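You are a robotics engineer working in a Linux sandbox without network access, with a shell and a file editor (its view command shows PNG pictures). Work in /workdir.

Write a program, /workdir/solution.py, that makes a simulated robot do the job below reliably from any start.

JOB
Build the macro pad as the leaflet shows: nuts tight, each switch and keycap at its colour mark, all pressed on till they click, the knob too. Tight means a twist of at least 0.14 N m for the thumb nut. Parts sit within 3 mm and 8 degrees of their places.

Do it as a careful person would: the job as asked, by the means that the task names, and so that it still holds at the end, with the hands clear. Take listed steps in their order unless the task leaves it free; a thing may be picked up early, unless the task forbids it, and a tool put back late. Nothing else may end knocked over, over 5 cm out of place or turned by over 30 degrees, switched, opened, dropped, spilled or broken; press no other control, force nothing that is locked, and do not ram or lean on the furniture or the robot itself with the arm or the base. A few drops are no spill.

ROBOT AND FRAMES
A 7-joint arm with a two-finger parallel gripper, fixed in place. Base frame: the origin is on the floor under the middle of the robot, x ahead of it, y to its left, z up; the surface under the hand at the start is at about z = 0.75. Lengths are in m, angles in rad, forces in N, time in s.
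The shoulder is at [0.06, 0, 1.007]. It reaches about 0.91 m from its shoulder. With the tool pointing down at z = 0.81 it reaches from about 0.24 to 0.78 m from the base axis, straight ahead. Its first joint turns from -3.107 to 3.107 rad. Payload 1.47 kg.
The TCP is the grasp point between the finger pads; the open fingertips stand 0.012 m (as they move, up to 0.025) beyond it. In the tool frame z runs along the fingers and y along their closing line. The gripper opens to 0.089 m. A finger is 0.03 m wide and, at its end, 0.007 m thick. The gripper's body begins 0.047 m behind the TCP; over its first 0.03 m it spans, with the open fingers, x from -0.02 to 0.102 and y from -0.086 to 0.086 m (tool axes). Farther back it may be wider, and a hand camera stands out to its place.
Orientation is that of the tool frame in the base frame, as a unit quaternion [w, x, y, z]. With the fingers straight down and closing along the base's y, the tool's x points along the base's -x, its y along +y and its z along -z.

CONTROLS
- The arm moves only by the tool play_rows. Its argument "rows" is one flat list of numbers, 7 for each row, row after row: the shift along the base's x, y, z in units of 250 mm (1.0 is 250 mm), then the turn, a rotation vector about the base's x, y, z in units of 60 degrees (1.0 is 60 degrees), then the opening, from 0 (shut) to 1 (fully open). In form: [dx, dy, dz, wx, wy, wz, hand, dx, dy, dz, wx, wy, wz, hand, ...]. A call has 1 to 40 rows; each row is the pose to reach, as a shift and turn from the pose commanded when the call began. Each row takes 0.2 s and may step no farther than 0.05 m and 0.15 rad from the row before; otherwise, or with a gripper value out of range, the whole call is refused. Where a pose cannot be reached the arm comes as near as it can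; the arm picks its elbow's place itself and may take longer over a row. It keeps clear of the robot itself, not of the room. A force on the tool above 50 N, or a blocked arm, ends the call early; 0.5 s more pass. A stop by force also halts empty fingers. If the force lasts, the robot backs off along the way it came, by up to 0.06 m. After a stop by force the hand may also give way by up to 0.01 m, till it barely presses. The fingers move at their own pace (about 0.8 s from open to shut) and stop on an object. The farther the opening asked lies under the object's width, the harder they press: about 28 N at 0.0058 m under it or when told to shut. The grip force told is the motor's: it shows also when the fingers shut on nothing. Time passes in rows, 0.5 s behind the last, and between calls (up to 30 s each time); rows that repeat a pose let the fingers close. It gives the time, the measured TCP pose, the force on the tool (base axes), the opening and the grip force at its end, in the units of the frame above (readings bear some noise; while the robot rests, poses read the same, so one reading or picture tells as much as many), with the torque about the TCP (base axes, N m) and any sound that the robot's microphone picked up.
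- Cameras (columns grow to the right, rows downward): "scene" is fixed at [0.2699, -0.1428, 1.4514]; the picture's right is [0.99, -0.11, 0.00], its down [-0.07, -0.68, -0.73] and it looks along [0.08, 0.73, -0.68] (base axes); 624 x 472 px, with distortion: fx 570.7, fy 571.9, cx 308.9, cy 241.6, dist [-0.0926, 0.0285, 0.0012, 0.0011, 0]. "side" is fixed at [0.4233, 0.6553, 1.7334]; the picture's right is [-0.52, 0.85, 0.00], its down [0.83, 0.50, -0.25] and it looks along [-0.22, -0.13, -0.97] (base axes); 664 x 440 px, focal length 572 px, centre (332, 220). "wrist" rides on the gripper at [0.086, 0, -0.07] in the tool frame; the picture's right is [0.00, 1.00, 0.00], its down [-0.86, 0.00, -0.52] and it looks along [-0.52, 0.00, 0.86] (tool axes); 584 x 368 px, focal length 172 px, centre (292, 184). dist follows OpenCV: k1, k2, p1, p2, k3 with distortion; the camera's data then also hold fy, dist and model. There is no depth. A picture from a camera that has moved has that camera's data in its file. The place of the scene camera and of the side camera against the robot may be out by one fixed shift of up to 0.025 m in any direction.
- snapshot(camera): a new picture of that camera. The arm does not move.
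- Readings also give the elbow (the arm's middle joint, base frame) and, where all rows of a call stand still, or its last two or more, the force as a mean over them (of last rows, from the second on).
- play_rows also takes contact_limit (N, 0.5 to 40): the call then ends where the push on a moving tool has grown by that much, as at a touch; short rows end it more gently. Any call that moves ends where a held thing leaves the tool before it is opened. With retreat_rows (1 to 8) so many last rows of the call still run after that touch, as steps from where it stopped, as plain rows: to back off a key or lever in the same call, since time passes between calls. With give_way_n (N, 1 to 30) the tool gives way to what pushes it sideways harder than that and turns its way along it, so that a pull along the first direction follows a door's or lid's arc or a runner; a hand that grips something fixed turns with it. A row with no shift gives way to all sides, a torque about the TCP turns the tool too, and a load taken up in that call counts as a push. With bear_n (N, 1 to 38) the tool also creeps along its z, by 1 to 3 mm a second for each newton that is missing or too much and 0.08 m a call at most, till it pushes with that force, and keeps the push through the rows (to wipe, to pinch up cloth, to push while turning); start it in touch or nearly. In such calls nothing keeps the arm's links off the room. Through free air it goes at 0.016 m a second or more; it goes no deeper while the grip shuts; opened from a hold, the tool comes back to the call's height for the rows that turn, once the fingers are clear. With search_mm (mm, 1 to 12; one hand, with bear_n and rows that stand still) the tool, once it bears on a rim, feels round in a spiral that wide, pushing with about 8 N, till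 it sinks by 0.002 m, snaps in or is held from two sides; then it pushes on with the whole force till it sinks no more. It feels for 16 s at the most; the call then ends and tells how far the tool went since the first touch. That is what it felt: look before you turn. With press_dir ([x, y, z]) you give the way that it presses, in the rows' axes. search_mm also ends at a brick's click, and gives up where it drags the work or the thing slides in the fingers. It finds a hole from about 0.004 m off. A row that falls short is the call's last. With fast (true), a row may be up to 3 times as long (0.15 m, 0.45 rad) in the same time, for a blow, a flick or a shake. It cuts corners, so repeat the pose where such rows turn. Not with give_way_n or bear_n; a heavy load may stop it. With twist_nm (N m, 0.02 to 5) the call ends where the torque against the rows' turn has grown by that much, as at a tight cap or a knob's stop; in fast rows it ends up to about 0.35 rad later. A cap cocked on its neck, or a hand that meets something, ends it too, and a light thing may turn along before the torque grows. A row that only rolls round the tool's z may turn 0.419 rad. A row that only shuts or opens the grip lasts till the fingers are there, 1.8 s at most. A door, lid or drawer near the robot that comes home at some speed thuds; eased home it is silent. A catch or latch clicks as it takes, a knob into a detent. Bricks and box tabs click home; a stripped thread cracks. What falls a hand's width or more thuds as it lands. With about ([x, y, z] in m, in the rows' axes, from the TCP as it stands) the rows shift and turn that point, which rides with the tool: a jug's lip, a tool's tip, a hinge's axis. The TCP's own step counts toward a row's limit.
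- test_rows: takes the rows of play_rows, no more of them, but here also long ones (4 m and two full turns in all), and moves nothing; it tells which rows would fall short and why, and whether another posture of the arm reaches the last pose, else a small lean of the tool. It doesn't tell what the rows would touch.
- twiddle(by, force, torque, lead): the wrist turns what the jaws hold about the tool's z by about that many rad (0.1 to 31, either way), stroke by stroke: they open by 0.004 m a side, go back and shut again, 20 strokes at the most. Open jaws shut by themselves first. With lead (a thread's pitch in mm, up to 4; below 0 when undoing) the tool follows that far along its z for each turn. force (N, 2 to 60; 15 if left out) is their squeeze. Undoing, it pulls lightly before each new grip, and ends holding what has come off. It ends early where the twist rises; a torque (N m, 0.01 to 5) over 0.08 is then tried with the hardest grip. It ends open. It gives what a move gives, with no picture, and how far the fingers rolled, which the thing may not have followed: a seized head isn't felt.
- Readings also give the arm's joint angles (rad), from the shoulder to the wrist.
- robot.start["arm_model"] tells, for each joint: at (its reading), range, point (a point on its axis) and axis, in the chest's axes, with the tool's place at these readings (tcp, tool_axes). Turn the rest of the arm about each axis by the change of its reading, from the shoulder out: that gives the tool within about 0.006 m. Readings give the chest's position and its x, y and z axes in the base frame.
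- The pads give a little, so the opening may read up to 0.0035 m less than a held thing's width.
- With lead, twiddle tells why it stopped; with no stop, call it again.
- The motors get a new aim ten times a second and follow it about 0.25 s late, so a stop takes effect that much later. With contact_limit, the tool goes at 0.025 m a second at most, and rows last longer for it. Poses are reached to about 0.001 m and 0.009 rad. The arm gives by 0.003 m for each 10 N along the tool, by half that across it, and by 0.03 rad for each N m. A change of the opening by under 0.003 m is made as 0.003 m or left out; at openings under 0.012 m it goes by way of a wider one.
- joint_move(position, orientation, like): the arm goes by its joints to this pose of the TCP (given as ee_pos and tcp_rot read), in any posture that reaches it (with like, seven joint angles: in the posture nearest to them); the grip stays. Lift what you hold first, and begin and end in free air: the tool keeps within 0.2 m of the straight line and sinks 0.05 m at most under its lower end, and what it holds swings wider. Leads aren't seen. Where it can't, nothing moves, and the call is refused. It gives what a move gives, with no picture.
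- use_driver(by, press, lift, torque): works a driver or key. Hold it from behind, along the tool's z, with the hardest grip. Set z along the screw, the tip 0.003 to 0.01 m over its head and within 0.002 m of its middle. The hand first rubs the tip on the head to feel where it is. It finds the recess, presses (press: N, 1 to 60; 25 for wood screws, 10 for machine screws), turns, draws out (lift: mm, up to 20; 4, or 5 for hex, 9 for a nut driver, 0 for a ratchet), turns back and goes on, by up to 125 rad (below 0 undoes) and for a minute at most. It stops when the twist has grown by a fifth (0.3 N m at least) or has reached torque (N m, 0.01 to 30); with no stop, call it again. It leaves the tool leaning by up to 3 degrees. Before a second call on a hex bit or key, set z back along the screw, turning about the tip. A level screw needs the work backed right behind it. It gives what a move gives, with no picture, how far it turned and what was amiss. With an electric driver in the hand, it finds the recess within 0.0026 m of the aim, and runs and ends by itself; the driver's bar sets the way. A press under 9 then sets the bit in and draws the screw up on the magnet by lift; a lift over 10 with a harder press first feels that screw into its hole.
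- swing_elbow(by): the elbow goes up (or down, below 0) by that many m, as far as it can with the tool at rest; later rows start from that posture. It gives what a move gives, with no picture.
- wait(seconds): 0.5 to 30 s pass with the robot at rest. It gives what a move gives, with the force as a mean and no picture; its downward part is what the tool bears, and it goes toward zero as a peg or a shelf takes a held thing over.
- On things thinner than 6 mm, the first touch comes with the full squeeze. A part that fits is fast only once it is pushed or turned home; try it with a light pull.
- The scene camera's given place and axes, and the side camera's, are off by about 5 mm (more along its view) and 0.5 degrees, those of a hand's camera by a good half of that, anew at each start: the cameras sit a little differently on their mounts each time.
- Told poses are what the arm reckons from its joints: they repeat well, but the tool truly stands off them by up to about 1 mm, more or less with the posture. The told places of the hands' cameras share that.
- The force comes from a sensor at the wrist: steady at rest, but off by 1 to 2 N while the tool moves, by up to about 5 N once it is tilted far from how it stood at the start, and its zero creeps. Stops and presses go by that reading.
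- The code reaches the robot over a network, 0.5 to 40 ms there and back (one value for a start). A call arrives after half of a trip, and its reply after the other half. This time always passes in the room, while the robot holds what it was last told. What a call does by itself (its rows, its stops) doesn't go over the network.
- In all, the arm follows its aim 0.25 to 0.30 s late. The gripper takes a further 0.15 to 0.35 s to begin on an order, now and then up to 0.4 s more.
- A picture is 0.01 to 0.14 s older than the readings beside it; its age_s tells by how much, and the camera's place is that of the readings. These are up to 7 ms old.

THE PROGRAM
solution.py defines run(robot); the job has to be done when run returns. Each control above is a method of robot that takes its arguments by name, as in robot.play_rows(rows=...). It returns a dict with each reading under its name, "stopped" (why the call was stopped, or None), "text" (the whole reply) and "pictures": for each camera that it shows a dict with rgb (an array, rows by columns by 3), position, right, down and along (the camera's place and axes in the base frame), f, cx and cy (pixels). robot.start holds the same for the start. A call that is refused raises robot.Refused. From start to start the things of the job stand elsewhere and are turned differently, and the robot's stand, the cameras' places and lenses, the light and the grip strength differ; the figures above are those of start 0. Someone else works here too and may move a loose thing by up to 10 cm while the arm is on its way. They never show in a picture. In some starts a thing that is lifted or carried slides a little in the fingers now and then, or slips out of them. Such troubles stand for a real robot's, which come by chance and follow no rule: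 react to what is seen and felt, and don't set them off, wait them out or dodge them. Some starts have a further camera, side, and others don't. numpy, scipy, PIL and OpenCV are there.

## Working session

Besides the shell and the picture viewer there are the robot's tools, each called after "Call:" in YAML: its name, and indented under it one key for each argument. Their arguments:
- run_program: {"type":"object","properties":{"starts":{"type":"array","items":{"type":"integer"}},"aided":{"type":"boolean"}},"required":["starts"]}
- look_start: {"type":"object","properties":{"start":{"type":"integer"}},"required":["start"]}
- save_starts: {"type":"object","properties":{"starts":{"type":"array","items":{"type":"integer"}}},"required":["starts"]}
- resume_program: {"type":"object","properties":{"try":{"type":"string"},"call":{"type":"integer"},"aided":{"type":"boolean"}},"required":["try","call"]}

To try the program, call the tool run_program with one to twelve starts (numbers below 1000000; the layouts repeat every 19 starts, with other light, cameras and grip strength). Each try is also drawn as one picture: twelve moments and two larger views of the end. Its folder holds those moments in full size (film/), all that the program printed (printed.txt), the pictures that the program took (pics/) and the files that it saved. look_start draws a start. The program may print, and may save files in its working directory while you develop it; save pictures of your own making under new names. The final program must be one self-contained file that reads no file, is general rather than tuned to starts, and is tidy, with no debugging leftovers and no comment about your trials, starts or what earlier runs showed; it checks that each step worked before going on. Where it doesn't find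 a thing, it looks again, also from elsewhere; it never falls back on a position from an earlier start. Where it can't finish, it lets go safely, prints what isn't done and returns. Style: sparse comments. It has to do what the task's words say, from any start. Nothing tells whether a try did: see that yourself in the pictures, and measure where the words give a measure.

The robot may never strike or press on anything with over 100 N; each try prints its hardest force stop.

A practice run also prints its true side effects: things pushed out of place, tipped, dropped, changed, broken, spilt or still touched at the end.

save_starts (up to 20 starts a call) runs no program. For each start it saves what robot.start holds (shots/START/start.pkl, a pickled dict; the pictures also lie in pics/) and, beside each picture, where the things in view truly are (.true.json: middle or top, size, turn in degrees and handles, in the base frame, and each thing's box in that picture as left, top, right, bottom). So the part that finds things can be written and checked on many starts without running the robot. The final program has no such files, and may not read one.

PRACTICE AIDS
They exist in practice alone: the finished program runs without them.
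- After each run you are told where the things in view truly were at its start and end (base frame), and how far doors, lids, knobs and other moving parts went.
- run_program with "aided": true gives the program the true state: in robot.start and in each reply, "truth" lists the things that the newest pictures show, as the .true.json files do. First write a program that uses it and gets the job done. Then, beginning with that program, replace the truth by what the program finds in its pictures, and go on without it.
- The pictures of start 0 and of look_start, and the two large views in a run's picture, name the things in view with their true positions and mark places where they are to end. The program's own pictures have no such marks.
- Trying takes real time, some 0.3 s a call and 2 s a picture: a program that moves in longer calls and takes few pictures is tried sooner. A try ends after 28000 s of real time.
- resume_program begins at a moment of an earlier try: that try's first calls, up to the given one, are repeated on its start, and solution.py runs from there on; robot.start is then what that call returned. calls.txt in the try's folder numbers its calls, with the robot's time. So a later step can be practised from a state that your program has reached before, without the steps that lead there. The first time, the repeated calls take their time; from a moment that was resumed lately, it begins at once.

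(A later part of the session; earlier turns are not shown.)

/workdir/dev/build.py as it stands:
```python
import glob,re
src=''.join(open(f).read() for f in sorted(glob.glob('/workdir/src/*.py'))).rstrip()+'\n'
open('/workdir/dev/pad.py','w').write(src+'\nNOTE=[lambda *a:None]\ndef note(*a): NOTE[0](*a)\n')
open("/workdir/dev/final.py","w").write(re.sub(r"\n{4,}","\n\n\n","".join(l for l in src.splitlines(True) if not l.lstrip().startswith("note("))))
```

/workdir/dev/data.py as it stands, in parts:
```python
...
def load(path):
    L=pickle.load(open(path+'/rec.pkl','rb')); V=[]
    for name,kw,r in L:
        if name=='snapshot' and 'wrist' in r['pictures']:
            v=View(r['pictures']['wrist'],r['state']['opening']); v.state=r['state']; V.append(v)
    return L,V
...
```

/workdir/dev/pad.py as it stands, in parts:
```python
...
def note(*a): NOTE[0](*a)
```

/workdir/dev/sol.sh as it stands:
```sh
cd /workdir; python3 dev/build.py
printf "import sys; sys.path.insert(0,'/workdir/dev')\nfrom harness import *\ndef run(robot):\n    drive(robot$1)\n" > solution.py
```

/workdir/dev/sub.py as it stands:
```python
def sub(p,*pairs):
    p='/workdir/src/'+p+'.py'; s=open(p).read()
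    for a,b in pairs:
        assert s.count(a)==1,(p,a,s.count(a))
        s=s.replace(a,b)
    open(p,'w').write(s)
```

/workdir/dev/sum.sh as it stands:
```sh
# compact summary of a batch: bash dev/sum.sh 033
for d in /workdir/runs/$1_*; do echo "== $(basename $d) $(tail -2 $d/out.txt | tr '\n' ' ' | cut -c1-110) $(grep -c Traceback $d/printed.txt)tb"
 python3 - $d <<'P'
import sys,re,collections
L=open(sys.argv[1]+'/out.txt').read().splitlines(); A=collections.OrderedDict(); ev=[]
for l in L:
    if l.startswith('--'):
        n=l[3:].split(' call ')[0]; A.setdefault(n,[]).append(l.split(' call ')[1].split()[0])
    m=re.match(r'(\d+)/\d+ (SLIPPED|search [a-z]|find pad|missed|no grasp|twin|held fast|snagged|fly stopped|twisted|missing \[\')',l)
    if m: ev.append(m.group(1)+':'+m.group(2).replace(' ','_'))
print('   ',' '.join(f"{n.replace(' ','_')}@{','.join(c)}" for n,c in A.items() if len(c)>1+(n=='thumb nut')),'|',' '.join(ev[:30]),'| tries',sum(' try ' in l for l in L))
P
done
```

```bash
cd /workdir && sed -n 1270,1575p solution.py
```

```text
    def __init__(self, robot, things):
        super().__init__(robot)
        self.things, self.base, self.parts_area = things, None, None

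    def others(self, thing):
        return [other for other in self.things if other is not thing and other.pose is not None]

    def relief(self, thing, margin=0.0, counts=lambda loose: True, guessed=(), rests=RESTS):
        known = [solid for other in self.others(thing) if other.built or counts(other) for solid in solids_of(other.kind, other.pose)]
        return Relief(self.mat, [*known, *guessed, *solids(BASE_BLOCKS, self.base), *solids(rests, self.mat)], margin)

    def crowding(self, thing, spots):
        """How closely other things stand round the spots, from 0 to 4."""
        return sum(self.relief(thing, margin)(spots) > self.mat.p[2] + MM for margin in (0.014, 0.02, 0.026, 0.034))

    def survey(self):
        views = self.get_bearings()
        for attempt in range(3):
            for thing in self.things:
                if thing.flat:
                    merit, pose = find_layer(thing.kind, views, self.mat)
                    thing.pose = pose if merit > 0.3 else None
            layers = [thing.pose for thing in self.others(None)]
            merit, self.base = find_base(views, self.mat, layers)
            if merit > 0.3:
                break
            views = self.sweep(0.1, 0.02 * attempt)
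        else:
            raise Stuck("the base isn't found")
        small = [thing for thing in self.things if not thing.flat]
        found = find_parts(views, Relief(self.mat), [thing.kind for thing in small],
                           lambda point: any(on_layer(pose, point) for pose in layers + [self.base]))
        for kind, pose in found:
            next(thing for thing in small if thing.kind is kind and thing.pose is None).pose = pose
        xs = [self.mat.local(pose.p)[0] for _, pose in found] or [0.0, 0.2]
        self.parts_area = max(min(xs), 0.03 - MAT_SIZE[0] / 2) + 0.02, min(max(xs), MAT_SIZE[0] / 2 - 0.035)

    def occupied(self, thing, point):
        return any(np.linalg.norm(point - other.pose.p) < 7 * MM for other in self.others(thing)
                   if not other.flat and (other.built or other.kind is thing.kind))

    def confirm(self, thing, views, guess, lenient=False):
        """Takes the thing's pose from close pictures, if they show it near the guess. A toppled part shows but faintly."""
        kind = thing.kind
        if thing.flat:
            pose = either_way(kind, views, fit_layer(kind, views, guess))
            for rival in self.guesses(thing, views) if score(kind.shape, views, pose) < 0.65 else ():
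                if np.linalg.norm(rival.p - guess.p) < 0.05 and score(kind.shape, views, rival) > score(kind.shape, views, pose) + 0.05:
                    pose = rival
            merit = min(score(kind.shape, views, pose), score(kind.details, views, pose) + 0.15)
            if merit < 0.4:
                return False
            pose = pose.shifted(UP * max(0, -Relief(self.mat).gap(pose.at(kind.hull))))
            sunk = -self.relief(thing).gap(pose.at(kind.hull))
            pose = pose.shifted(UP * sunk * (0 < sunk < 2 * MM and np.linalg.norm(pose.p - self.base.p) > 0.03))
        else:
            relief = self.relief(thing, -2 * MM)
            merit, pose = fit_part(kind, views, guess.p, relief)
            if merit < 0.6:
                merit, pose = max((merit, pose), fit_part(kind, views, pose.p, relief), key=lambda fit: fit[0])
            faint = (lenient or UPRIGHT < pose.tilt < TOPPLED) if kind is KNOB else (lenient and pose.tilt > TOPPLED)
            if merit < (0.34 if faint else 0.45) or self.occupied(thing, pose.p):
                return False
            for twin in self.things:
                if twin.kind is not kind and kind.square and twin.kind.colour == kind.colour and not twin.built:
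                    rival, where = fit_part(twin.kind, views, pose.p, self.relief(twin, -2 * MM) if twin.pose is None else Relief(self.mat))
                    if rival > merit:
                        thing.pose, twin.pose = twin.pose, where
                        return False
            # a knob on its top shows its bore; else the two ends of a round part look alike
            if kind is KNOB and pose.tilt < TOPPLED:
                pose = pose.turned_over() if score(BORE, views, pose) > 0.2 else pose
            elif not kind.square and pose.R[:, 2] @ (thing.pose or guess).R[:, 2] < 0:
                pose = pose.turned_over()
            if not kind.square and pose.tilt < 0.3 and np.linalg.norm((self.base @ thing.seat).local(pose.p)[:2]) < 3 * MM:
                pose = refine(kind.shape, views, Pose(self.base.R, pose.p), FREE * (1, 1, 1, 0, 0, 0), reaches=(2, 1.5))
                thing.pose = pose
                return True
            leaning = refine(kind.looks(pose), views, pose, FREE * (1, 1, 1, 0.5, 0.5, kind.square), reaches=(1.5, 1.5))
            doubt = 0.15 if relief.even(pose.p) or kind is KNOB else 0.03
            if leaning.tilt > UPRIGHT and score(kind.looks(pose), views, leaning, kind.colour) > merit + doubt:
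                pose = leaning
            sink = pose.at(thing.foot)[2] - relief(pose.p)
            if pose.tilt < UPRIGHT and sink < 4 * MM and relief(pose.p) < self.mat.p[2] + MM:
                pose = refine(kind.shape, views, pose.shifted(-sink * UP), FLAT * (1, 1, 1, 1, 1, kind.square), reaches=(2, 1.5))
        thing.pose = pose
        return True

    def guesses(self, thing, views):
        if not thing.flat:
            return [pose for _, pose in find_parts(views, self.relief(thing, -2 * MM), [thing.kind] * 4, lambda point: self.occupied(thing, point))]
        results = sorted((find_layer(thing.kind, views, self.mat, height) for height in (5 * MM, 22 * MM)), key=lambda result: -result[0])
        return [pose for merit, pose in results if merit > 0.25]

    def locate(self, thing):
        """Looks where the thing was last, then round that place, then over the whole desk."""
        views = []
        if thing.pose is not None:
            views = self.inspect(thing.pose.p, thing.tries)
            if self.confirm(thing, views, thing.pose, thing.pose.tilt > TOPPLED and not thing.failed):
                return
        for look, sweep in enumerate((None, (0.135, -0.02), (0.1, -0.1), (0.1, 0.07), (0.12, -0.04))):
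            views = self.sweep(*sweep) if sweep else views
            for guess in self.guesses(thing, views) if views else ():
                if self.confirm(thing, self.inspect(guess.p, thing.tries + look), guess, look == 4):
                    return
        raise Stuck(f"the {thing.kind.name} isn't found")

    def let_go(self, room=6 * MM):
        """Opens a little and draws the fingers back along their length."""
        arm = self.arm
        arm.set_grip(arm.opening + room)
        arm.shift(-0.02 * arm.aim.R[:, 2], step=0.007)
        self.rise()

    def pushes(self, thing):
        """Ways to push a part with the back of the shut fingers, as (cost, tool at the start, shift)."""
        middle, points, hand = thing.pose.p, thing.pose.at(thing.kind.shape.points), hand_points(0, 0)
        tight, fixed = self.relief(thing, 1.5 * MM), self.relief(thing, 1.5 * MM, lambda loose: False)
        ways = np.array([level(angle) for angle in np.radians(range(0, 360, 15))])
        for way, crowd in zip(ways, self.crowding(thing, middle + 0.02 * ways)):
            behind = middle + way * (((points - middle) @ way).min() - 0.016) + UP * (points[:, 2].min() + 3 * MM + tip_depth(0) - middle[2])
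            for yaw in heading(way) + np.array([0.5, -0.5]) * np.pi:
                for aside in np.array([0, 8, -8, 14, -14]) * MM:
                    tool = Pose(pointing_down(yaw), behind + aside * level(yaw))
                    moving = np.r_[tool.at(hand), middle + 0.6 * (points - middle)]
                    if (reachable(tool) and clear_of_backdrop(self.mat, tool) and tight.gap(tool.at(hand)) > 0
                            and all(fixed.gap(moving + way * gone) > 0 for gone in (0.008, 0.016, 0.024))):
                        cost = crowd + 60 * abs(aside) + 0.1 * abs(wrist_roll(tool)) + 5 * np.linalg.norm(middle + 0.02 * way - self.mat.p)
                        yield cost, tool, 0.024 * way

    def make_room(self, thing):
        """Sets a loose neighbour of a hemmed-in part aside, or else pushes the part toward free room."""
        neighbours = [other for other in self.others(thing) if not other.built and np.linalg.norm(other.pose.p - thing.pose.p) < 0.04]
        for other in sorted(neighbours, key=lambda other: np.linalg.norm(other.pose.p - thing.pose.p)):
            self.locate(other)
            if self.set_aside(other):
                return
        _, tool, shift = min(self.pushes(thing), key=lambda push: push[0], default=(0, None, None))
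        if tool and self.go(tool, grip=0):
            self.arm.shift(shift, step=0.003, contact_limit=4)
            thing.pose = thing.pose.shifted(0.85 * (self.arm.pose.p - tool.p))
            self.arm.shift(-0.2 * shift)
            for other in neighbours:
                self.locate(other)

    def hidden_under(self, thing):
        """A layer that hasn't been seen may lie right under this one."""
        return [(thing.pose, np.array([LENGTH, WIDTH + 0.03]) / 2, 0) for other in self.things if thing.flat and other.flat and other.pose is None]

    def choose_grasp(self, thing, wanted=(0, 0)):
        grasps = layer_grasps(thing.kind, thing.pose, len(thing.failed)) if thing.flat else part_grasps(thing.kind, thing.pose, wanted)
        return best_grasp(grasps, self.relief(thing, 1.2 * MM, guessed=self.hidden_under(thing)), self.relief(thing, 3.5 * MM), thing.failed)

    def set_aside(self, thing):
        grasp = self.choose_grasp(thing)
        taken = grasp is not None and self.take(thing, grasp)
        if taken:
            self.set_down()
        return taken

    def take(self, thing, grasp):
        """Grips the thing. False where it missed."""
        arm, kind = self.arm, thing.kind
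        if not self.go(grasp.tool.shifted(-0.026 * grasp.tool.R[:, 2]), grip=grasp.opening):
            thing.failed.append(grasp.tool)
            return False
        view, grasp.unloaded, shape = self.look(), arm.force, kind.looks(thing.pose)
        pose = refine(shape, [view], thing.pose, np.array([2 * MM, 2 * MM, 0, 0, 0, 0.02 * (kind not in (NUT, KNOB))]))
        if score(shape, [view], pose, kind.colour) < 0.15:
            return False
        tool, thing.pose = pose @ thing.pose.inverse() @ grasp.tool, pose
        tips = fingertips(grasp.opening, grasp.opening)
        dip = tip_depth(grasp.width) - tip_depth(grasp.opening)
        # feeling for a hidden layer gives a deeper hold, but may bring that layer along, so it waits for a miss
        gap = self.relief(thing, -1.5 * MM, guessed=self.hidden_under(thing) if thing.failed else ()).gap(tool.at(tips))
        if gap < dip + 1.6 * MM:
            # a thin hold: take the height from a touch on the support
            if not arm.move(tool.shifted(UP * 3 * MM), tool.shifted(-UP * (gap + 2.5 * MM)), step=0.003, rest=1, contact_limit=3):
                if abs(arm.pose.p[2] + gap - tool.p[2]) < 3 * MM:
                    thing.pose = pose = pose.shifted(UP * (arm.pose.p[2] + gap - tool.p[2]))
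                    tool = Pose(tool.R, (*tool.p[:2], arm.pose.p[2] + gap))
                    arm.shift(UP * (gap - 1.3 * MM * thing.flat))
        else:
            arm.move(tool, rest=1, contact_limit=4)
        short = (tool.p - arm.pose.p) @ tool.R[:, 2]
        if short < 2 * MM or grasp.hold(grasp.tool.shifted(-short * tool.R[:, 2])) > 0.25:
            # the fingertips dip as they close, so round a wide thing they close no farther than a full squeeze needs
            arm.set_grip(grasp.width - 9 * MM if grasp.width > 0.03 else 0)
            if abs(arm.opening - grasp.width) < (3 if grasp.ready else 5) * MM:
                self.load, self.held, arm.holding = thing, arm.pose.inverse() @ pose, arm.opening
                self.held = self.held.shifted(EY * ((tool.inverse() @ pose).p[1] - self.held.p[1]))
                if not thing.flat:
                    self.held.R = squared(kind, self.held.R)
                return True
            arm.set_grip(grasp.opening)
        thing.failed.append(tool)
        arm.shift(-0.02 * tool.R[:, 2])
        return False

    def measure_load(self, view):
        """Takes the load's pose in the fingers from a picture. False if it isn't seen near where it was."""
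        kind, tool = self.load.kind, self.arm.pose
        guess = tool @ self.held
        shape = kind.looks(guess)
        if self.load.flat:
            pose = fit_layer(kind, [view], guess, 0.8)
        else:
            sight, fits = unit(guess.p - view.camera.p), []

            def unlikely(R, p):
                return 15 * np.linalg.norm(p - guess.p, axis=1) + 25 * abs((p - guess.p) @ sight)

            for rock, doubt in ((0, 0), (0.15, 0.12)):
                spread = np.array([2 * MM, 0, 1.5 * MM, 0, rock, 0])
                pose = evolve(shape, [view], guess.R[None], guess.p[None], spread, kind.colour, unlikely, tool.R, keep=12, brood=16)[0]
                pose = refine(shape, [view], pose, spread / 5 + (0, 0.3 * MM, 0, 0, 0, 0), tool.R, (1.5, 1.5))
                fits.append((score(shape, [view], pose, kind.colour) - doubt - unlikely(None, pose.p[None])[0], pose))
            pose = max(fits, key=lambda fit: fit[0])[1]
        merit = score(shape, [view], pose, kind.colour)
        if merit > 0.3:
            self.held = tool.inverse() @ pose
        return merit > 0.3

    def places_for_part(self, thing):
        """Tool poses that stand the load on a free patch of the mat, tip it toward standing, or at least take it there."""
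        top = self.held.R[:, 2]
        pitch = wrap(np.arctan2(top[0], -top[2]) - 0.8) + 0.8
        tips = pitch > -TOPPLED and abs(top[1]) < 0.8
        spots = plane_grid(self.mat, self.parts_area, (-0.09, 0.1), 0.01).reshape(-1, 3)
        crowd = self.crowding(thing, spots)
        for spot, near in zip(spots[crowd < 4], crowd[crowd < 4]):
            cost = np.linalg.norm(spot - self.arm.aim.p) + 0.15 * near + 0.1 * (np.linalg.norm(spot - SHOULDER) > 0.7)
            for roll in np.arange(-3, 4) * 0.6:
                R = pointing_down(azimuth(spot) + roll)
                yield 2 + cost + 0.15 * near + 0.1 * abs(wrap(heading(R @ top) - azimuth(spot))), Pose(R, spot - R @ self.held.p)
                if tips:
                    R = pointing_down(azimuth(spot) + roll, np.clip(pitch, -0.25, 1.1))
                    yield cost + 0.02 * abs(roll), Pose(R, spot - R @ self.held.p)

    def places_for_layer(self, thing):
        """Tool poses that lay the load where an upright hand reaches it, on the mat or aslant on other layers."""
        small, whole = self.relief(thing, 0.014, lambda loose: not loose.flat, rests=()), self.relief(thing, rests=())
        now, closing = self.arm.aim @ self.held, self.held.R[1]
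        tool = Pose(swing(closing, unit(closing * (1, 1, 0))), np.zeros(3)) @ self.held.inverse()
        fingers = box_corners(np.linspace(-20, 20, 5) * MM, np.outer((-1, 1), WIDTH / 2 + np.linspace(2, 13, 4) * MM).ravel(), (0,))
        for spot in plane_grid(self.mat, (-0.36, 0.3), (-0.1, 0.101), 0.0125).reshape(-1, 3):
            for yaw in self.mat.yaw + wrap(now.yaw - self.mat.yaw, np.pi) * np.array([1, 0.5, 0]):
                pose = Pose.flat(*spot, now.yaw + wrap(yaw - now.yaw, np.pi))
                points = pose.at(thing.kind.hull)
                if small(points).max() < spot[2] + MM and spare_reach(Pose(pointing_down(0), spot + 0.03 * UP)) > 0.01:
                    under = whole(points)
                    flush = any(abs(wrap(other.pose.yaw - yaw, np.pi)) < 0.15 and abs(other.pose.local(spot)[1]) < 0.01
                                for other in self.others(thing) if other.flat)
                    hemmed = whole(pose.at(fingers)).max() > under.max() + 0.5 * MM
                    again = thing.tries > 0 and np.linalg.norm((spot - thing.pose.p)[:2]) < 0.02
                    cost = np.linalg.norm(spot - now.p) + 30 * (under.max() - under.mean()) + 0.3 * (hemmed + again)
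                    cost += flush + ramp(self.mat.local(points)[:, 1].min(), -0.1, -0.13)
                    yield cost, pose @ tool

    def set_down(self):
        arm, thing = self.arm, self.load
        self.rise()
        self.measure_load(self.look())
        relief, points = self.relief(thing, 2 * MM), self.held.at(thing.kind.hull)
        hand, tried = np.r_[hand_points(arm.opening + 6 * MM, arm.opening), WRIST], []
        for _, tool in sorted((self.places_for_layer if thing.flat else self.places_for_part)(thing), key=lambda place: place[0]):
            gaps = relief.gap(tool.at(points)), relief.gap(tool.at(hand))
            tool = tool.shifted(-min(gaps) * UP)
            untried = all(np.linalg.norm(tool.p - spot) > 0.04 for spot in tried)
            if gaps[0] < gaps[1] + 8 * MM and reachable(tool) and clear_of_backdrop(self.mat, tool) and untried:
                tried.append(tool.p)
                if self.go(tool.shifted(0.012 * UP)):
                    arm.move(tool.shifted(-6 * MM * UP), step=0.003, contact_limit=2.5)
                if arm.pose.p[2] < tool.p[2] + 9 * MM or len(tried) > 2:
                    break
        else:
            arm.shift(-UP * (relief.gap(arm.aim.at(np.r_[points, hand])) + 6 * MM), step=0.003, contact_limit=2.5)
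        thing.pose, thing.failed = arm.pose @ self.held, []
        self.let_go(9 * MM)


# ---------------------------------------------------------------- the steps

TIGHT, FIRM, THREAD = 0.23, 0.16, 0.8 * MM
ASIDE = 5 * MM


def likeliest_spot(misses):
    """The shift (x, y, yaw) at which a layer may pass the studs. A miss that went deeper than others was on their chamfers."""
    errors = np.random.default_rng(0).normal(size=(2000, 3)) * (1.1 * MM, 0.8 * MM, 0.003)

    def passes(spot, play=0.0):
        dx, dy, yaw = (errors - spot).T
        return np.prod([ramp(np.hypot(dx, dy + yaw * x) - play, 1.15 * MM, 0.65 * MM) for x in HOLES[:, 0]], 0)

    belief, highest = np.ones(len(errors)), max(miss.p[2] for miss in misses)
    for miss in misses:
        spot = np.r_[miss.p[:2], miss.yaw]
        belief *= 1 - 0.9 * passes(spot)
        if miss.p[2] < highest - 0.8 * MM:
            belief *= 0.25 + passes(spot, 0.8 * MM)
    return max(errors[:400], key=lambda spot: passes(spot) @ belief)


class Job(Bench):
```

```bash
cd /workdir && python3 - <<'P'
import pickle,glob,numpy as np
c=[pickle.load(open(f,'rb')) for f in glob.glob('shots/*/start.pkl')]
k=[k for k in c[0] if 'chest' in k]; print(len(c),k)
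a=np.array([x['chest position'] for x in c]); print(a.min(0),a.max(0))
P
bash dev/sol.sh ""; grep -h "snug" runs/082_*/out.txt | cut -c1-120 | head -30
```

```text
19 ['chest position', 'chest axes']
[-2.0000e-04 -2.0000e-04  1.0068e+00] [2.0000e-04 2.0000e-04 1.0072e+00]
286/67 snug [-19 10 19 23]
367/73 snug [-14 19 11.9 25]
198/44 snug [-10 13 22 26]
284/50 snug [-17 21 22 23]
198/44 snug [-0 9 11 10 13]
207/44 snug [-13 7.1 19.1 22.1 21.1]
215/44 snug [-2 23 21 19 18]
223/44 snug [7 21 20 16 17]
328/61 snug [0.1 24]
220/45 snug [-10.1 15.9 17.9 15 19.9]
229/45 snug [-6 19 18 20 19.1]
237/45 snug [-0.9 20.8 21 17 16]
319/51 snug [-17 15 19 24]
196/44 snug [-10 16.1 24]
280/50 snug [-22 18 18 22 30]
293/70 snug [-14 20 19 24]
375/76 snug [-7.1 29]
```

Call:
run_program:
  starts: [517,518,519,520,521,522,523]

```text
start 517: the program ran to its end; ended at 1305 s after 822 calls; force stops 0; side effects: none; picture: runs/085_start517/film.png
truly, at the start (base frame, m): circuit board middle [0.255, 0.619, 0.773], turned 131.0 degrees; spacer frame middle [0.235, 0.455, 0.764], turned 135.0 degrees; switch plate middle [0.215, 0.569, 0.765], turned -45.0 degrees; thumb nut middle [0.564, 0.328, 0.761], turned 115.0 degrees; thumb nut middle [0.635, 0.346, 0.76], turned -157.0 degrees; red key switch middle [0.442, 0.336, 0.764], turned -45.0 degrees; orange key switch middle [0.351, 0.481, 0.764], turned 32.0 degrees; yellow key switch middle [0.513, 0.265, 0.764], turned -45.0 degrees; green key switch middle [0.385, 0.403, 0.764], turned 44.0 degrees; blue key switch middle [0.512, 0.31, 0.764], turned 132.0 degrees; purple key switch middle [0.438, 0.398, 0.764], turned -114.0 degrees; red keycap middle [0.345, 0.385, 0.761], turned -66.0 degrees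; orange keycap middle [0.428, 0.251, 0.761], turned -45.0 degrees; yellow keycap middle [0.329, 0.265, 0.76], turned -86.0 degrees; green keycap middle [0.451, 0.205, 0.761], turned -148.0 degrees; blue keycap middle [0.279, 0.343, 0.761], turned 139.0 degrees
truly, at the end (base frame, m): circuit board middle [0.458, 0.442, 0.779], turned -45.0 degrees; spacer frame middle [0.457, 0.443, 0.774], turned -45.0 degrees; switch plate middle [0.458, 0.443, 0.776], turned -45.0 degrees; thumb nut middle [0.535, 0.377, 0.783], turned 173.0 degrees; thumb nut middle [0.392, 0.52, 0.783], turned -85.0 degrees; red key switch middle [0.407, 0.494, 0.78], turned -135.0 degrees; orange key switch middle [0.423, 0.478, 0.78], turned 135.0 degrees; yellow key switch middle [0.439, 0.462, 0.78], turned 135.0 degrees; green key switch middle [0.455, 0.446, 0.78], turned 45.0 degrees; blue key switch middle [0.471, 0.43, 0.78], turned 135.0 degrees; purple key switch middle [0.486, 0.414, 0.78], turned 45.0 degrees; red keycap middle [0.407, 0.494, 0.79], turned -46.0 degrees; orange keycap middle [0.423, 0.478, 0.79], turned 134.0 degrees; yellow keycap middle [0.439, 0.462, 0.79], turned 135.0 degrees; green keycap middle [0.455, 0.446, 0.79], turned -44.0 degrees; blue keycap middle [0.471, 0.43, 0.79], turned -45.0 degrees

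start 518: the program ran to its end; ended at 1227 s after 777 calls; force stops 0; side effects: none; picture: runs/085_start518/film.png
truly, at the start (base frame, m): circuit board middle [0.328, 0.604, 0.775], turned -63.0 degrees; spacer frame middle [0.258, 0.514, 0.766], turned 134.0 degrees; switch plate middle [0.286, 0.569, 0.765], turned -45.0 degrees; thumb nut middle [0.649, 0.327, 0.761], turned -45.0 degrees; thumb nut middle [0.696, 0.303, 0.761], turned -157.0 degrees; red key switch middle [0.513, 0.336, 0.764], turned -45.0 degrees; orange key switch middle [0.405, 0.415, 0.764], turned -36.0 degrees; yellow key switch middle [0.568, 0.226, 0.764], turned 116.0 degrees; green key switch middle [0.442, 0.407, 0.764], turned -45.0 degrees; blue key switch middle [0.548, 0.301, 0.764], turned -45.0 degrees; purple key switch middle [0.518, 0.384, 0.764], turned -58.0 degrees; red keycap middle [0.364, 0.298, 0.759], turned -145.0 degrees; orange keycap middle [0.438, 0.225, 0.759], turned -60.0 degrees; yellow keycap middle [0.428, 0.322, 0.761], turned -45.0 degrees; green keycap middle [0.481, 0.208, 0.761], turned -12.0 degrees; blue keycap middle [0.331, 0.336, 0.76], turned -159.0 degrees
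truly, at the end (base frame, m): circuit board middle [0.53, 0.444, 0.779], turned -46.0 degrees; spacer frame middle [0.529, 0.443, 0.774], turned -46.0 degrees; switch plate middle [0.528, 0.444, 0.776], turned -46.0 degrees; thumb nut middle [0.604, 0.376, 0.783], turned 19.0 degrees; thumb nut middle [0.465, 0.522, 0.783], turned -78.0 degrees; red key switch middle [0.479, 0.496, 0.78], turned -136.0 degrees; orange key switch middle [0.494, 0.48, 0.78], turned -46.0 degrees; yellow key switch middle [0.51, 0.464, 0.78], turned 134.0 degrees; green key switch middle [0.525, 0.448, 0.78], turned -46.0 degrees; blue key switch middle [0.541, 0.431, 0.78], turned 134.0 degrees; purple key switch middle [0.557, 0.415, 0.78], turned 44.0 degrees; red keycap middle [0.479, 0.496, 0.79], turned 44.0 degrees; orange keycap middle [0.494, 0.48, 0.79], turned -47.0 degrees; yellow keycap middle [0.51, 0.464, 0.79], turned 134.0 degrees; green keycap middle [0.525, 0.448, 0.79], turned 134.0 degrees; blue keycap middle [0.541, 0.431, 0.79], turned -136.0 degrees

start 519: the program ran to its end; ended at 1138 s after 723 calls; force stops 0; side effects: none; picture: runs/085_start519/film.png
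truly, at the start (base frame, m): circuit board middle [0.274, 0.586, 0.775], turned -40.0 degrees; spacer frame middle [0.213, 0.459, 0.766], turned 141.0 degrees; switch plate middle [0.251, 0.534, 0.765], turned -45.0 degrees; thumb nut middle [0.651, 0.301, 0.761], turned 12.0 degrees; thumb nut middle [0.656, 0.249, 0.761], turned -45.0 degrees; red key switch middle [0.52, 0.314, 0.764], turned -13.0 degrees; orange key switch middle [0.349, 0.419, 0.764], turned -131.0 degrees; yellow key switch middle [0.548, 0.23, 0.764], turned -45.0 degrees; green key switch middle [0.406, 0.371, 0.764], turned -45.0 degrees; blue key switch middle [0.513, 0.265, 0.764], turned -45.0 degrees; purple key switch middle [0.453, 0.32, 0.764], turned 78.0 degrees; red keycap middle [0.396, 0.327, 0.761], turned 141.0 degrees; orange keycap middle [0.455, 0.183, 0.761], turned -50.0 degrees; yellow keycap middle [0.357, 0.255, 0.761], turned -128.0 degrees; green keycap middle [0.457, 0.128, 0.759], turned -107.0 degrees; blue keycap middle [0.368, 0.362, 0.761], turned -26.0 degrees
truly, at the end (base frame, m): circuit board middle [0.494, 0.409, 0.779], turned -45.0 degrees; spacer frame middle [0.494, 0.409, 0.774], turned -45.0 degrees; switch plate middle [0.494, 0.41, 0.776], turned -45.0 degrees; thumb nut middle [0.429, 0.487, 0.783], turned 94.0 degrees; thumb nut middle [0.571, 0.344, 0.783], turned 18.0 degrees; red key switch middle [0.443, 0.461, 0.78], turned -45.0 degrees; yellow key switch middle [0.475, 0.429, 0.78], turned 135.0 degrees; green key switch middle [0.49, 0.413, 0.78], turned -45.0 degrees; blue key switch middle [0.506, 0.397, 0.78], turned 135.0 degrees; purple key switch middle [0.522, 0.381, 0.78], turned -136.0 degrees; red keycap middle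 [0.443, 0.461, 0.79], turned -45.0 degrees; orange keycap middle [0.459, 0.445, 0.79], turned 135.0 degrees; yellow keycap middle [0.475, 0.429, 0.79], turned -135.0 degrees; green keycap middle [0.49, 0.413, 0.79], turned -135.0 degrees; blue keycap middle [0.506, 0.397, 0.79], turned 44.0 degrees; purple keycap middle [0.522, 0.381, 0.79], turned -46.0 degrees

start 520: the program ran to its end; ended at 1084 s after 692 calls; force stops 0; side effects: none; picture: runs/085_start520/film.png
truly, at the start (base frame, m): circuit board middle [0.237, 0.61, 0.775], turned 165.0 degrees; spacer frame middle [0.154, 0.508, 0.766], turned -45.0 degrees; switch plate middle [0.215, 0.569, 0.765], turned -45.0 degrees; thumb nut middle [0.578, 0.327, 0.761], turned -45.0 degrees; thumb nut middle [0.621, 0.285, 0.761], turned -45.0 degrees; red key switch middle [0.438, 0.305, 0.764], turned -151.0 degrees; orange key switch middle [0.34, 0.462, 0.764], turned 5.0 degrees; yellow key switch middle [0.561, 0.296, 0.764], turned -97.0 degrees; green key switch middle [0.387, 0.395, 0.764], turned 97.0 degrees; blue key switch middle [0.495, 0.294, 0.764], turned 75.0 degrees; purple key switch middle [0.426, 0.403, 0.764], turned 152.0 degrees; red keycap middle [0.346, 0.37, 0.761], turned -139.0 degrees; orange keycap middle [0.416, 0.23, 0.761], turned -49.0 degrees; yellow keycap middle [0.366, 0.316, 0.761], turned -46.0 degrees; green keycap middle [0.426, 0.192, 0.761], turned 105.0 degrees; blue keycap middle [0.286, 0.393, 0.761], turned -45.0 degrees
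truly, at the end (base frame, m): circuit board middle [0.458, 0.446, 0.779], turned -46.0 degrees; spacer frame middle [0.459, 0.445, 0.774], turned -46.0 degrees; switch plate middle [0.458, 0.446, 0.776], turned -46.0 degrees; thumb nut middle [0.535, 0.379, 0.783], turned 24.0 degrees; thumb nut middle [0.393, 0.523, 0.783], turned -17.0 degrees; red key switch middle [0.408, 0.497, 0.78], turned -136.0 degrees; orange key switch middle [0.424, 0.481, 0.78], turned 134.0 degrees; yellow key switch middle [0.439, 0.465, 0.78], turned 45.0 degrees; green key switch middle [0.455, 0.449, 0.78], turned -136.0 degrees; blue key switch middle [0.471, 0.433, 0.78], turned -135.0 degrees; purple key switch middle [0.487, 0.417, 0.78], turned -135.0 degrees; red keycap middle [0.408, 0.497, 0.79], turned -135.0 degrees; orange keycap middle [0.424, 0.481, 0.79], turned 134.0 degrees; yellow keycap middle [0.439, 0.465, 0.79], turned -46.0 degrees; green keycap middle [0.455, 0.449, 0.79], turned 135.0 degrees; blue keycap middle [0.471, 0.433, 0.79], turned -46.0 degrees

start 521: the program ran to its end; ended at 1100 s after 712 calls; force stops 0; side effects: none; picture: runs/085_start521/film.png
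truly, at the start (base frame, m): circuit board middle [0.739, 0.474, 0.769], turned -124.0 degrees; spacer frame middle [0.538, 0.405, 0.766], turned 95.0 degrees; switch plate middle [0.605, 0.4, 0.765], turned -90.0 degrees; thumb nut middle [0.641, -0.055, 0.761], turned -94.0 degrees; thumb nut middle [0.624, -0.119, 0.761], turned 159.0 degrees; red key switch middle [0.571, 0.096, 0.764], turned -10.0 degrees; orange key switch middle [0.6, 0.225, 0.764], turned -90.0 degrees; yellow key switch middle [0.6, -0.025, 0.764], turned -90.0 degrees; green key switch middle [0.571, 0.205, 0.764], turned 176.0 degrees; blue key switch middle [0.578, 0.009, 0.764], turned -4.0 degrees; purple key switch middle [0.6, 0.125, 0.764], turned -90.0 degrees; red keycap middle [0.514, 0.193, 0.761], turned 15.0 degrees; orange keycap middle [0.478, 0.028, 0.761], turned -47.0 degrees; yellow keycap middle [0.468, 0.148, 0.759], turned -105.0 degrees; green keycap middle [0.505, -0.051, 0.761], turned 37.0 degrees; blue keycap middle [0.535, 0.24, 0.761], turned 152.0 degrees
truly, at the end (base frame, m): circuit board middle [0.689, 0.139, 0.779], turned -91.0 degrees; spacer frame middle [0.689, 0.139, 0.774], turned -91.0 degrees; switch plate middle [0.69, 0.14, 0.776], turned -91.0 degrees; thumb nut middle [0.696, 0.039, 0.783], turned -79.0 degrees; thumb nut middle [0.698, 0.241, 0.783], turned -152.0 degrees; red key switch middle [0.691, 0.212, 0.78], turned 89.0 degrees; orange key switch middle [0.69, 0.189, 0.78], turned 89.0 degrees; yellow key switch middle [0.69, 0.167, 0.78], turned -91.0 degrees; green key switch middle [0.69, 0.144, 0.78], turned 179.0 degrees; blue key switch middle [0.689, 0.122, 0.78], turned -1.0 degrees; purple key switch middle [0.689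, 0.1, 0.78], turned -1.0 degrees; red keycap middle [0.691, 0.212, 0.79], turned -1.0 degrees; orange keycap middle [0.69, 0.189, 0.79], turned 89.0 degrees; yellow keycap middle [0.69, 0.167, 0.79], turned -91.0 degrees; green keycap middle [0.69, 0.144, 0.79], turned 179.0 degrees; blue keycap middle [0.689, 0.122, 0.79], turned -91.0 degrees

start 522: the program ran to its end; ended at 1247 s after 810 calls; force stops 0; side effects: none; picture: runs/085_start522/film.png
truly, at the start (base frame, m): circuit board middle [0.167, 0.816, 0.774], turned -92.0 degrees; spacer frame middle [0.048, 0.63, 0.763], turned -44.0 degrees; switch plate middle [0.145, 0.711, 0.765], turned -45.0 degrees; thumb nut middle [0.502, 0.415, 0.761], turned 24.0 degrees; thumb nut middle [0.592, 0.398, 0.759], turned 116.0 degrees; red key switch middle [0.371, 0.477, 0.764], turned -45.0 degrees; orange key switch middle [0.265, 0.583, 0.764], turned -45.0 degrees; yellow key switch middle [0.434, 0.378, 0.764], turned -137.0 degrees; green key switch middle [0.308, 0.581, 0.764], turned -2.0 degrees; blue key switch middle [0.406, 0.442, 0.764], turned -45.0 degrees; purple key switch middle [0.323, 0.475, 0.764], turned -143.0 degrees; red keycap middle [0.251, 0.499, 0.761], turned -45.0 degrees; orange keycap middle [0.374, 0.352, 0.761], turned -34.0 degrees; yellow keycap middle [0.251, 0.409, 0.759], turned 48.0 degrees; green keycap middle [0.392, 0.316, 0.761], turned 5.0 degrees; blue keycap middle [0.151, 0.509, 0.759], turned 120.0 degrees
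truly, at the end (base frame, m): circuit board middle [0.388, 0.585, 0.779], turned -46.0 degrees; spacer frame middle [0.388, 0.584, 0.774], turned -46.0 degrees; switch plate middle [0.388, 0.585, 0.776], turned -46.0 degrees; thumb nut middle [0.464, 0.518, 0.783], turned -12.0 degrees; thumb nut middle [0.323, 0.663, 0.783], turned -82.0 degrees; red key switch middle [0.338, 0.636, 0.78], turned -45.0 degrees; orange key switch middle [0.353, 0.62, 0.78], turned -46.0 degrees; yellow key switch middle [0.369, 0.604, 0.78], turned -135.0 degrees; green key switch middle [0.385, 0.588, 0.78], turned 44.0 degrees; blue key switch middle [0.401, 0.572, 0.78], turned -46.0 degrees; purple key switch middle [0.416, 0.556, 0.78], turned -136.0 degrees; red keycap middle [0.338, 0.636, 0.79], turned -46.0 degrees; orange keycap middle [0.353, 0.62, 0.79], turned 135.0 degrees; yellow keycap middle [0.369, 0.604, 0.79], turned 44.0 degrees; green keycap middle [0.385, 0.588, 0.79], turned 44.0 degrees; blue keycap middle [0.401, 0.572, 0.79], turned -46.0 degrees

start 523: the program ran to its end; ended at 1146 s after 728 calls; force stops 0; side effects: none; picture: runs/085_start523/film.png
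truly, at the start (base frame, m): circuit board middle [0.268, 0.708, 0.771], turned 37.0 degrees; spacer frame middle [0.276, 0.446, 0.764], turned 118.0 degrees; switch plate middle [0.251, 0.605, 0.765], turned -45.0 degrees; thumb nut middle [0.583, 0.329, 0.761], turned 114.0 degrees; thumb nut middle [0.672, 0.29, 0.761], turned 52.0 degrees; red key switch middle [0.465, 0.338, 0.764], turned 58.0 degrees; orange key switch middle [0.389, 0.492, 0.764], turned 172.0 degrees; yellow key switch middle [0.535, 0.278, 0.764], turned -165.0 degrees; green key switch middle [0.406, 0.442, 0.764], turned -45.0 degrees; blue key switch middle [0.513, 0.336, 0.764], turned -45.0 degrees; purple key switch middle [0.44, 0.363, 0.764], turned -65.0 degrees; red keycap middle [0.357, 0.393, 0.761], turned -45.0 degrees; orange keycap middle [0.424, 0.236, 0.759], turned -13.0 degrees; yellow keycap middle [0.392, 0.357, 0.761], turned -45.0 degrees; green keycap middle [0.492, 0.231, 0.761], turned -77.0 degrees; blue keycap middle [0.285, 0.432, 0.761], turned 14.0 degrees
truly, at the end (base frame, m): circuit board middle [0.494, 0.482, 0.779], turned -45.0 degrees; spacer frame middle [0.496, 0.481, 0.774], turned -44.0 degrees; switch plate middle [0.495, 0.482, 0.776], turned -44.0 degrees; thumb nut middle [0.572, 0.416, 0.783], turned -176.0 degrees; thumb nut middle [0.429, 0.558, 0.783], turned 137.0 degrees; red key switch middle [0.444, 0.532, 0.78], turned 45.0 degrees; orange key switch middle [0.46, 0.517, 0.78], turned -135.0 degrees; yellow key switch middle [0.476, 0.501, 0.78], turned -134.0 degrees; green key switch middle [0.492, 0.485, 0.78], turned -44.0 degrees; blue key switch middle [0.508, 0.469, 0.78], turned -45.0 degrees; purple key switch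 middle [0.524, 0.454, 0.78], turned 135.0 degrees; red keycap middle [0.444, 0.532, 0.79], turned -44.0 degrees; orange keycap middle [0.46, 0.517, 0.79], turned -44.0 degrees; yellow keycap middle [0.476, 0.501, 0.79], turned -44.0 degrees; green keycap middle [0.492, 0.485, 0.79], turned -44.0 degrees; blue keycap middle [0.508, 0.469, 0.79], turned 45.0 degrees
```

```bash
cd /workdir && bash dev/sum.sh 085; python3 - <<'P'
import glob,re
for d in sorted(glob.glob('runs/08[25]_*')):
    peaks=[];cur=[]
    for l in open(d+'/out.txt'):
        m=re.search(r'snug \[(.*)\]',l)
        if m: cur+= [float(x) for x in m.group(1).split()]
        if 'BUILT thumb' in l: peaks.append(max(cur) if cur else None); cur=[]
    print(d[-8:],peaks)
P
```

```text
== 085_start517 ALL DONE end 822 1125s  0tb
    thumb_nut@134,265,284 red_switch@364,386 purple_switch@537,556 yellow_keycap@646,661,680 | 661:SLIPPED 680:twisted | tries 6
== 085_start518 ALL DONE end 777 1008s  0tb
    red_switch@317,339 red_keycap@515,535 orange_keycap@561,581 blue_keycap@670,693 | 249:find_pad 614:search_y 673:twisted | tries 3
== 085_start519 ALL DONE end 723 965s  0tb
    red_switch@312,330 green_keycap@591,611 | 549:twisted | tries 5
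== 085_start520 ALL DONE end 692 922s  0tb
    orange_switch@323,336 | 336:SLIPPED 631:twisted | tries 5
== 085_start521 ALL DONE end 712 945s  0tb
    purple_switch@439,462 yellow_keycap@548,568 | 570:twisted | tries 4
== 085_start522 ALL DONE end 810 999s  0tb
    thumb_nut@129,251,275 yellow_keycap@598,621 blue_keycap@680,700 purple_keycap@729,749 | 601:twisted 651:search_g | tries 6
== 085_start523 ALL DONE end 728 942s  0tb
    orange_keycap@498,518 knob@676,700 | 27:missing_[' 621:search_b | tries 4
start495 [23.0, 25.0]
start497 [26.0, 23.0]
start500 [23.0, 24.0]
start501 [21.0, 24.0]
start502 [24.0, 30.0]
start509 [24.0, 29.0]
start517 [29.0, 23.0]
start518 [24.9, 23.0]
start519 [22.0, 24.0]
start520 [26.0, 23.0]
start521 [25.0, 25.9]
start522 [25.0, 25.1]
start523 [24.0, 26.0]
```

```bash
cd /workdir && python3 - <<'P'
import sys; sys.path.insert(0,'dev')
from sub import sub
sub('i_job',
 ('''                note("SLIPPED", lost.pose)
''','''                note("SLIPPED", lost.pose)
                print(f"The {lost.kind.name} slipped from the fingers; looking for it.")
'''),
 ('except (Stuck, robot.Refused) as reason:','except (Stuck, ValueError, robot.Refused) as reason:'))
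P
python3 dev/build.py && python3 dev/lint.py | tail -1 && cp dev/final.py solution.py && cp dev/final.py dev/final_v4.py && diff dev/final_v3.py solution.py; md5sum solution.py; grep -n "#" solution.py | grep -v -- "-----" | cut -c1-170
```

```text
longest 149 comments 33
1923a1924
>                 print(f"The {lost.kind.name} slipped from the fingers; looking for it.")
1947c1948
<     except (Stuck, robot.Refused) as reason:
---
>     except (Stuck, ValueError, robot.Refused) as reason:
9583ebe2427be270293f5064c0cd48e8  solution.py
423:# hue, its tolerance, and the saturation at which a pixel begins to count and counts fully
514:# heights over the underside of the base
555:# the knob's side mirrors what it stands on, so its top counts twice
589:# the bars on the mat on which the layers are laid out
729:            # a switch shows a bright stem, or else its dark underside
858:        # the outline alone also fits some way off, between the block's foot and the mat's edge
1006:# how far the finger's back stands from its pad, at which height over the tip
1112:    # the fingertips' corners fit into the openings, for a layer that is hemmed in or far out
1339:            # a knob on its top shows its bore; else the two ends of a round part look alike
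1444:        # feeling for a hidden layer gives a deeper hold, but may bring that layer along, so it waits for a miss
1447:            # a thin hold: take the height from a touch on the support
1457:            # the fingertips dip as they close, so round a wide thing they close no farther than a full squeeze needs
1585:    # The pad lies loose on the mat, so its place is checked before each part goes on.
1685:    # Layers
1707:            # a layer that sits aslant between the pads leaves one finger in the base's way
1733:    # Nuts
1786:            # the thread takes from one face only, and a nut that fell may lie on the other
1795:        # beside the encoder's shaft the fingertips must ride high
1821:                # a weak grip rides over the knurl before the full twist, so a lesser one counts if it comes back
1832:    # Switches, keycaps and the knob
1855:            # a part that rocks on the rim lets the hand wander off sideways
1879:    # The whole job
```

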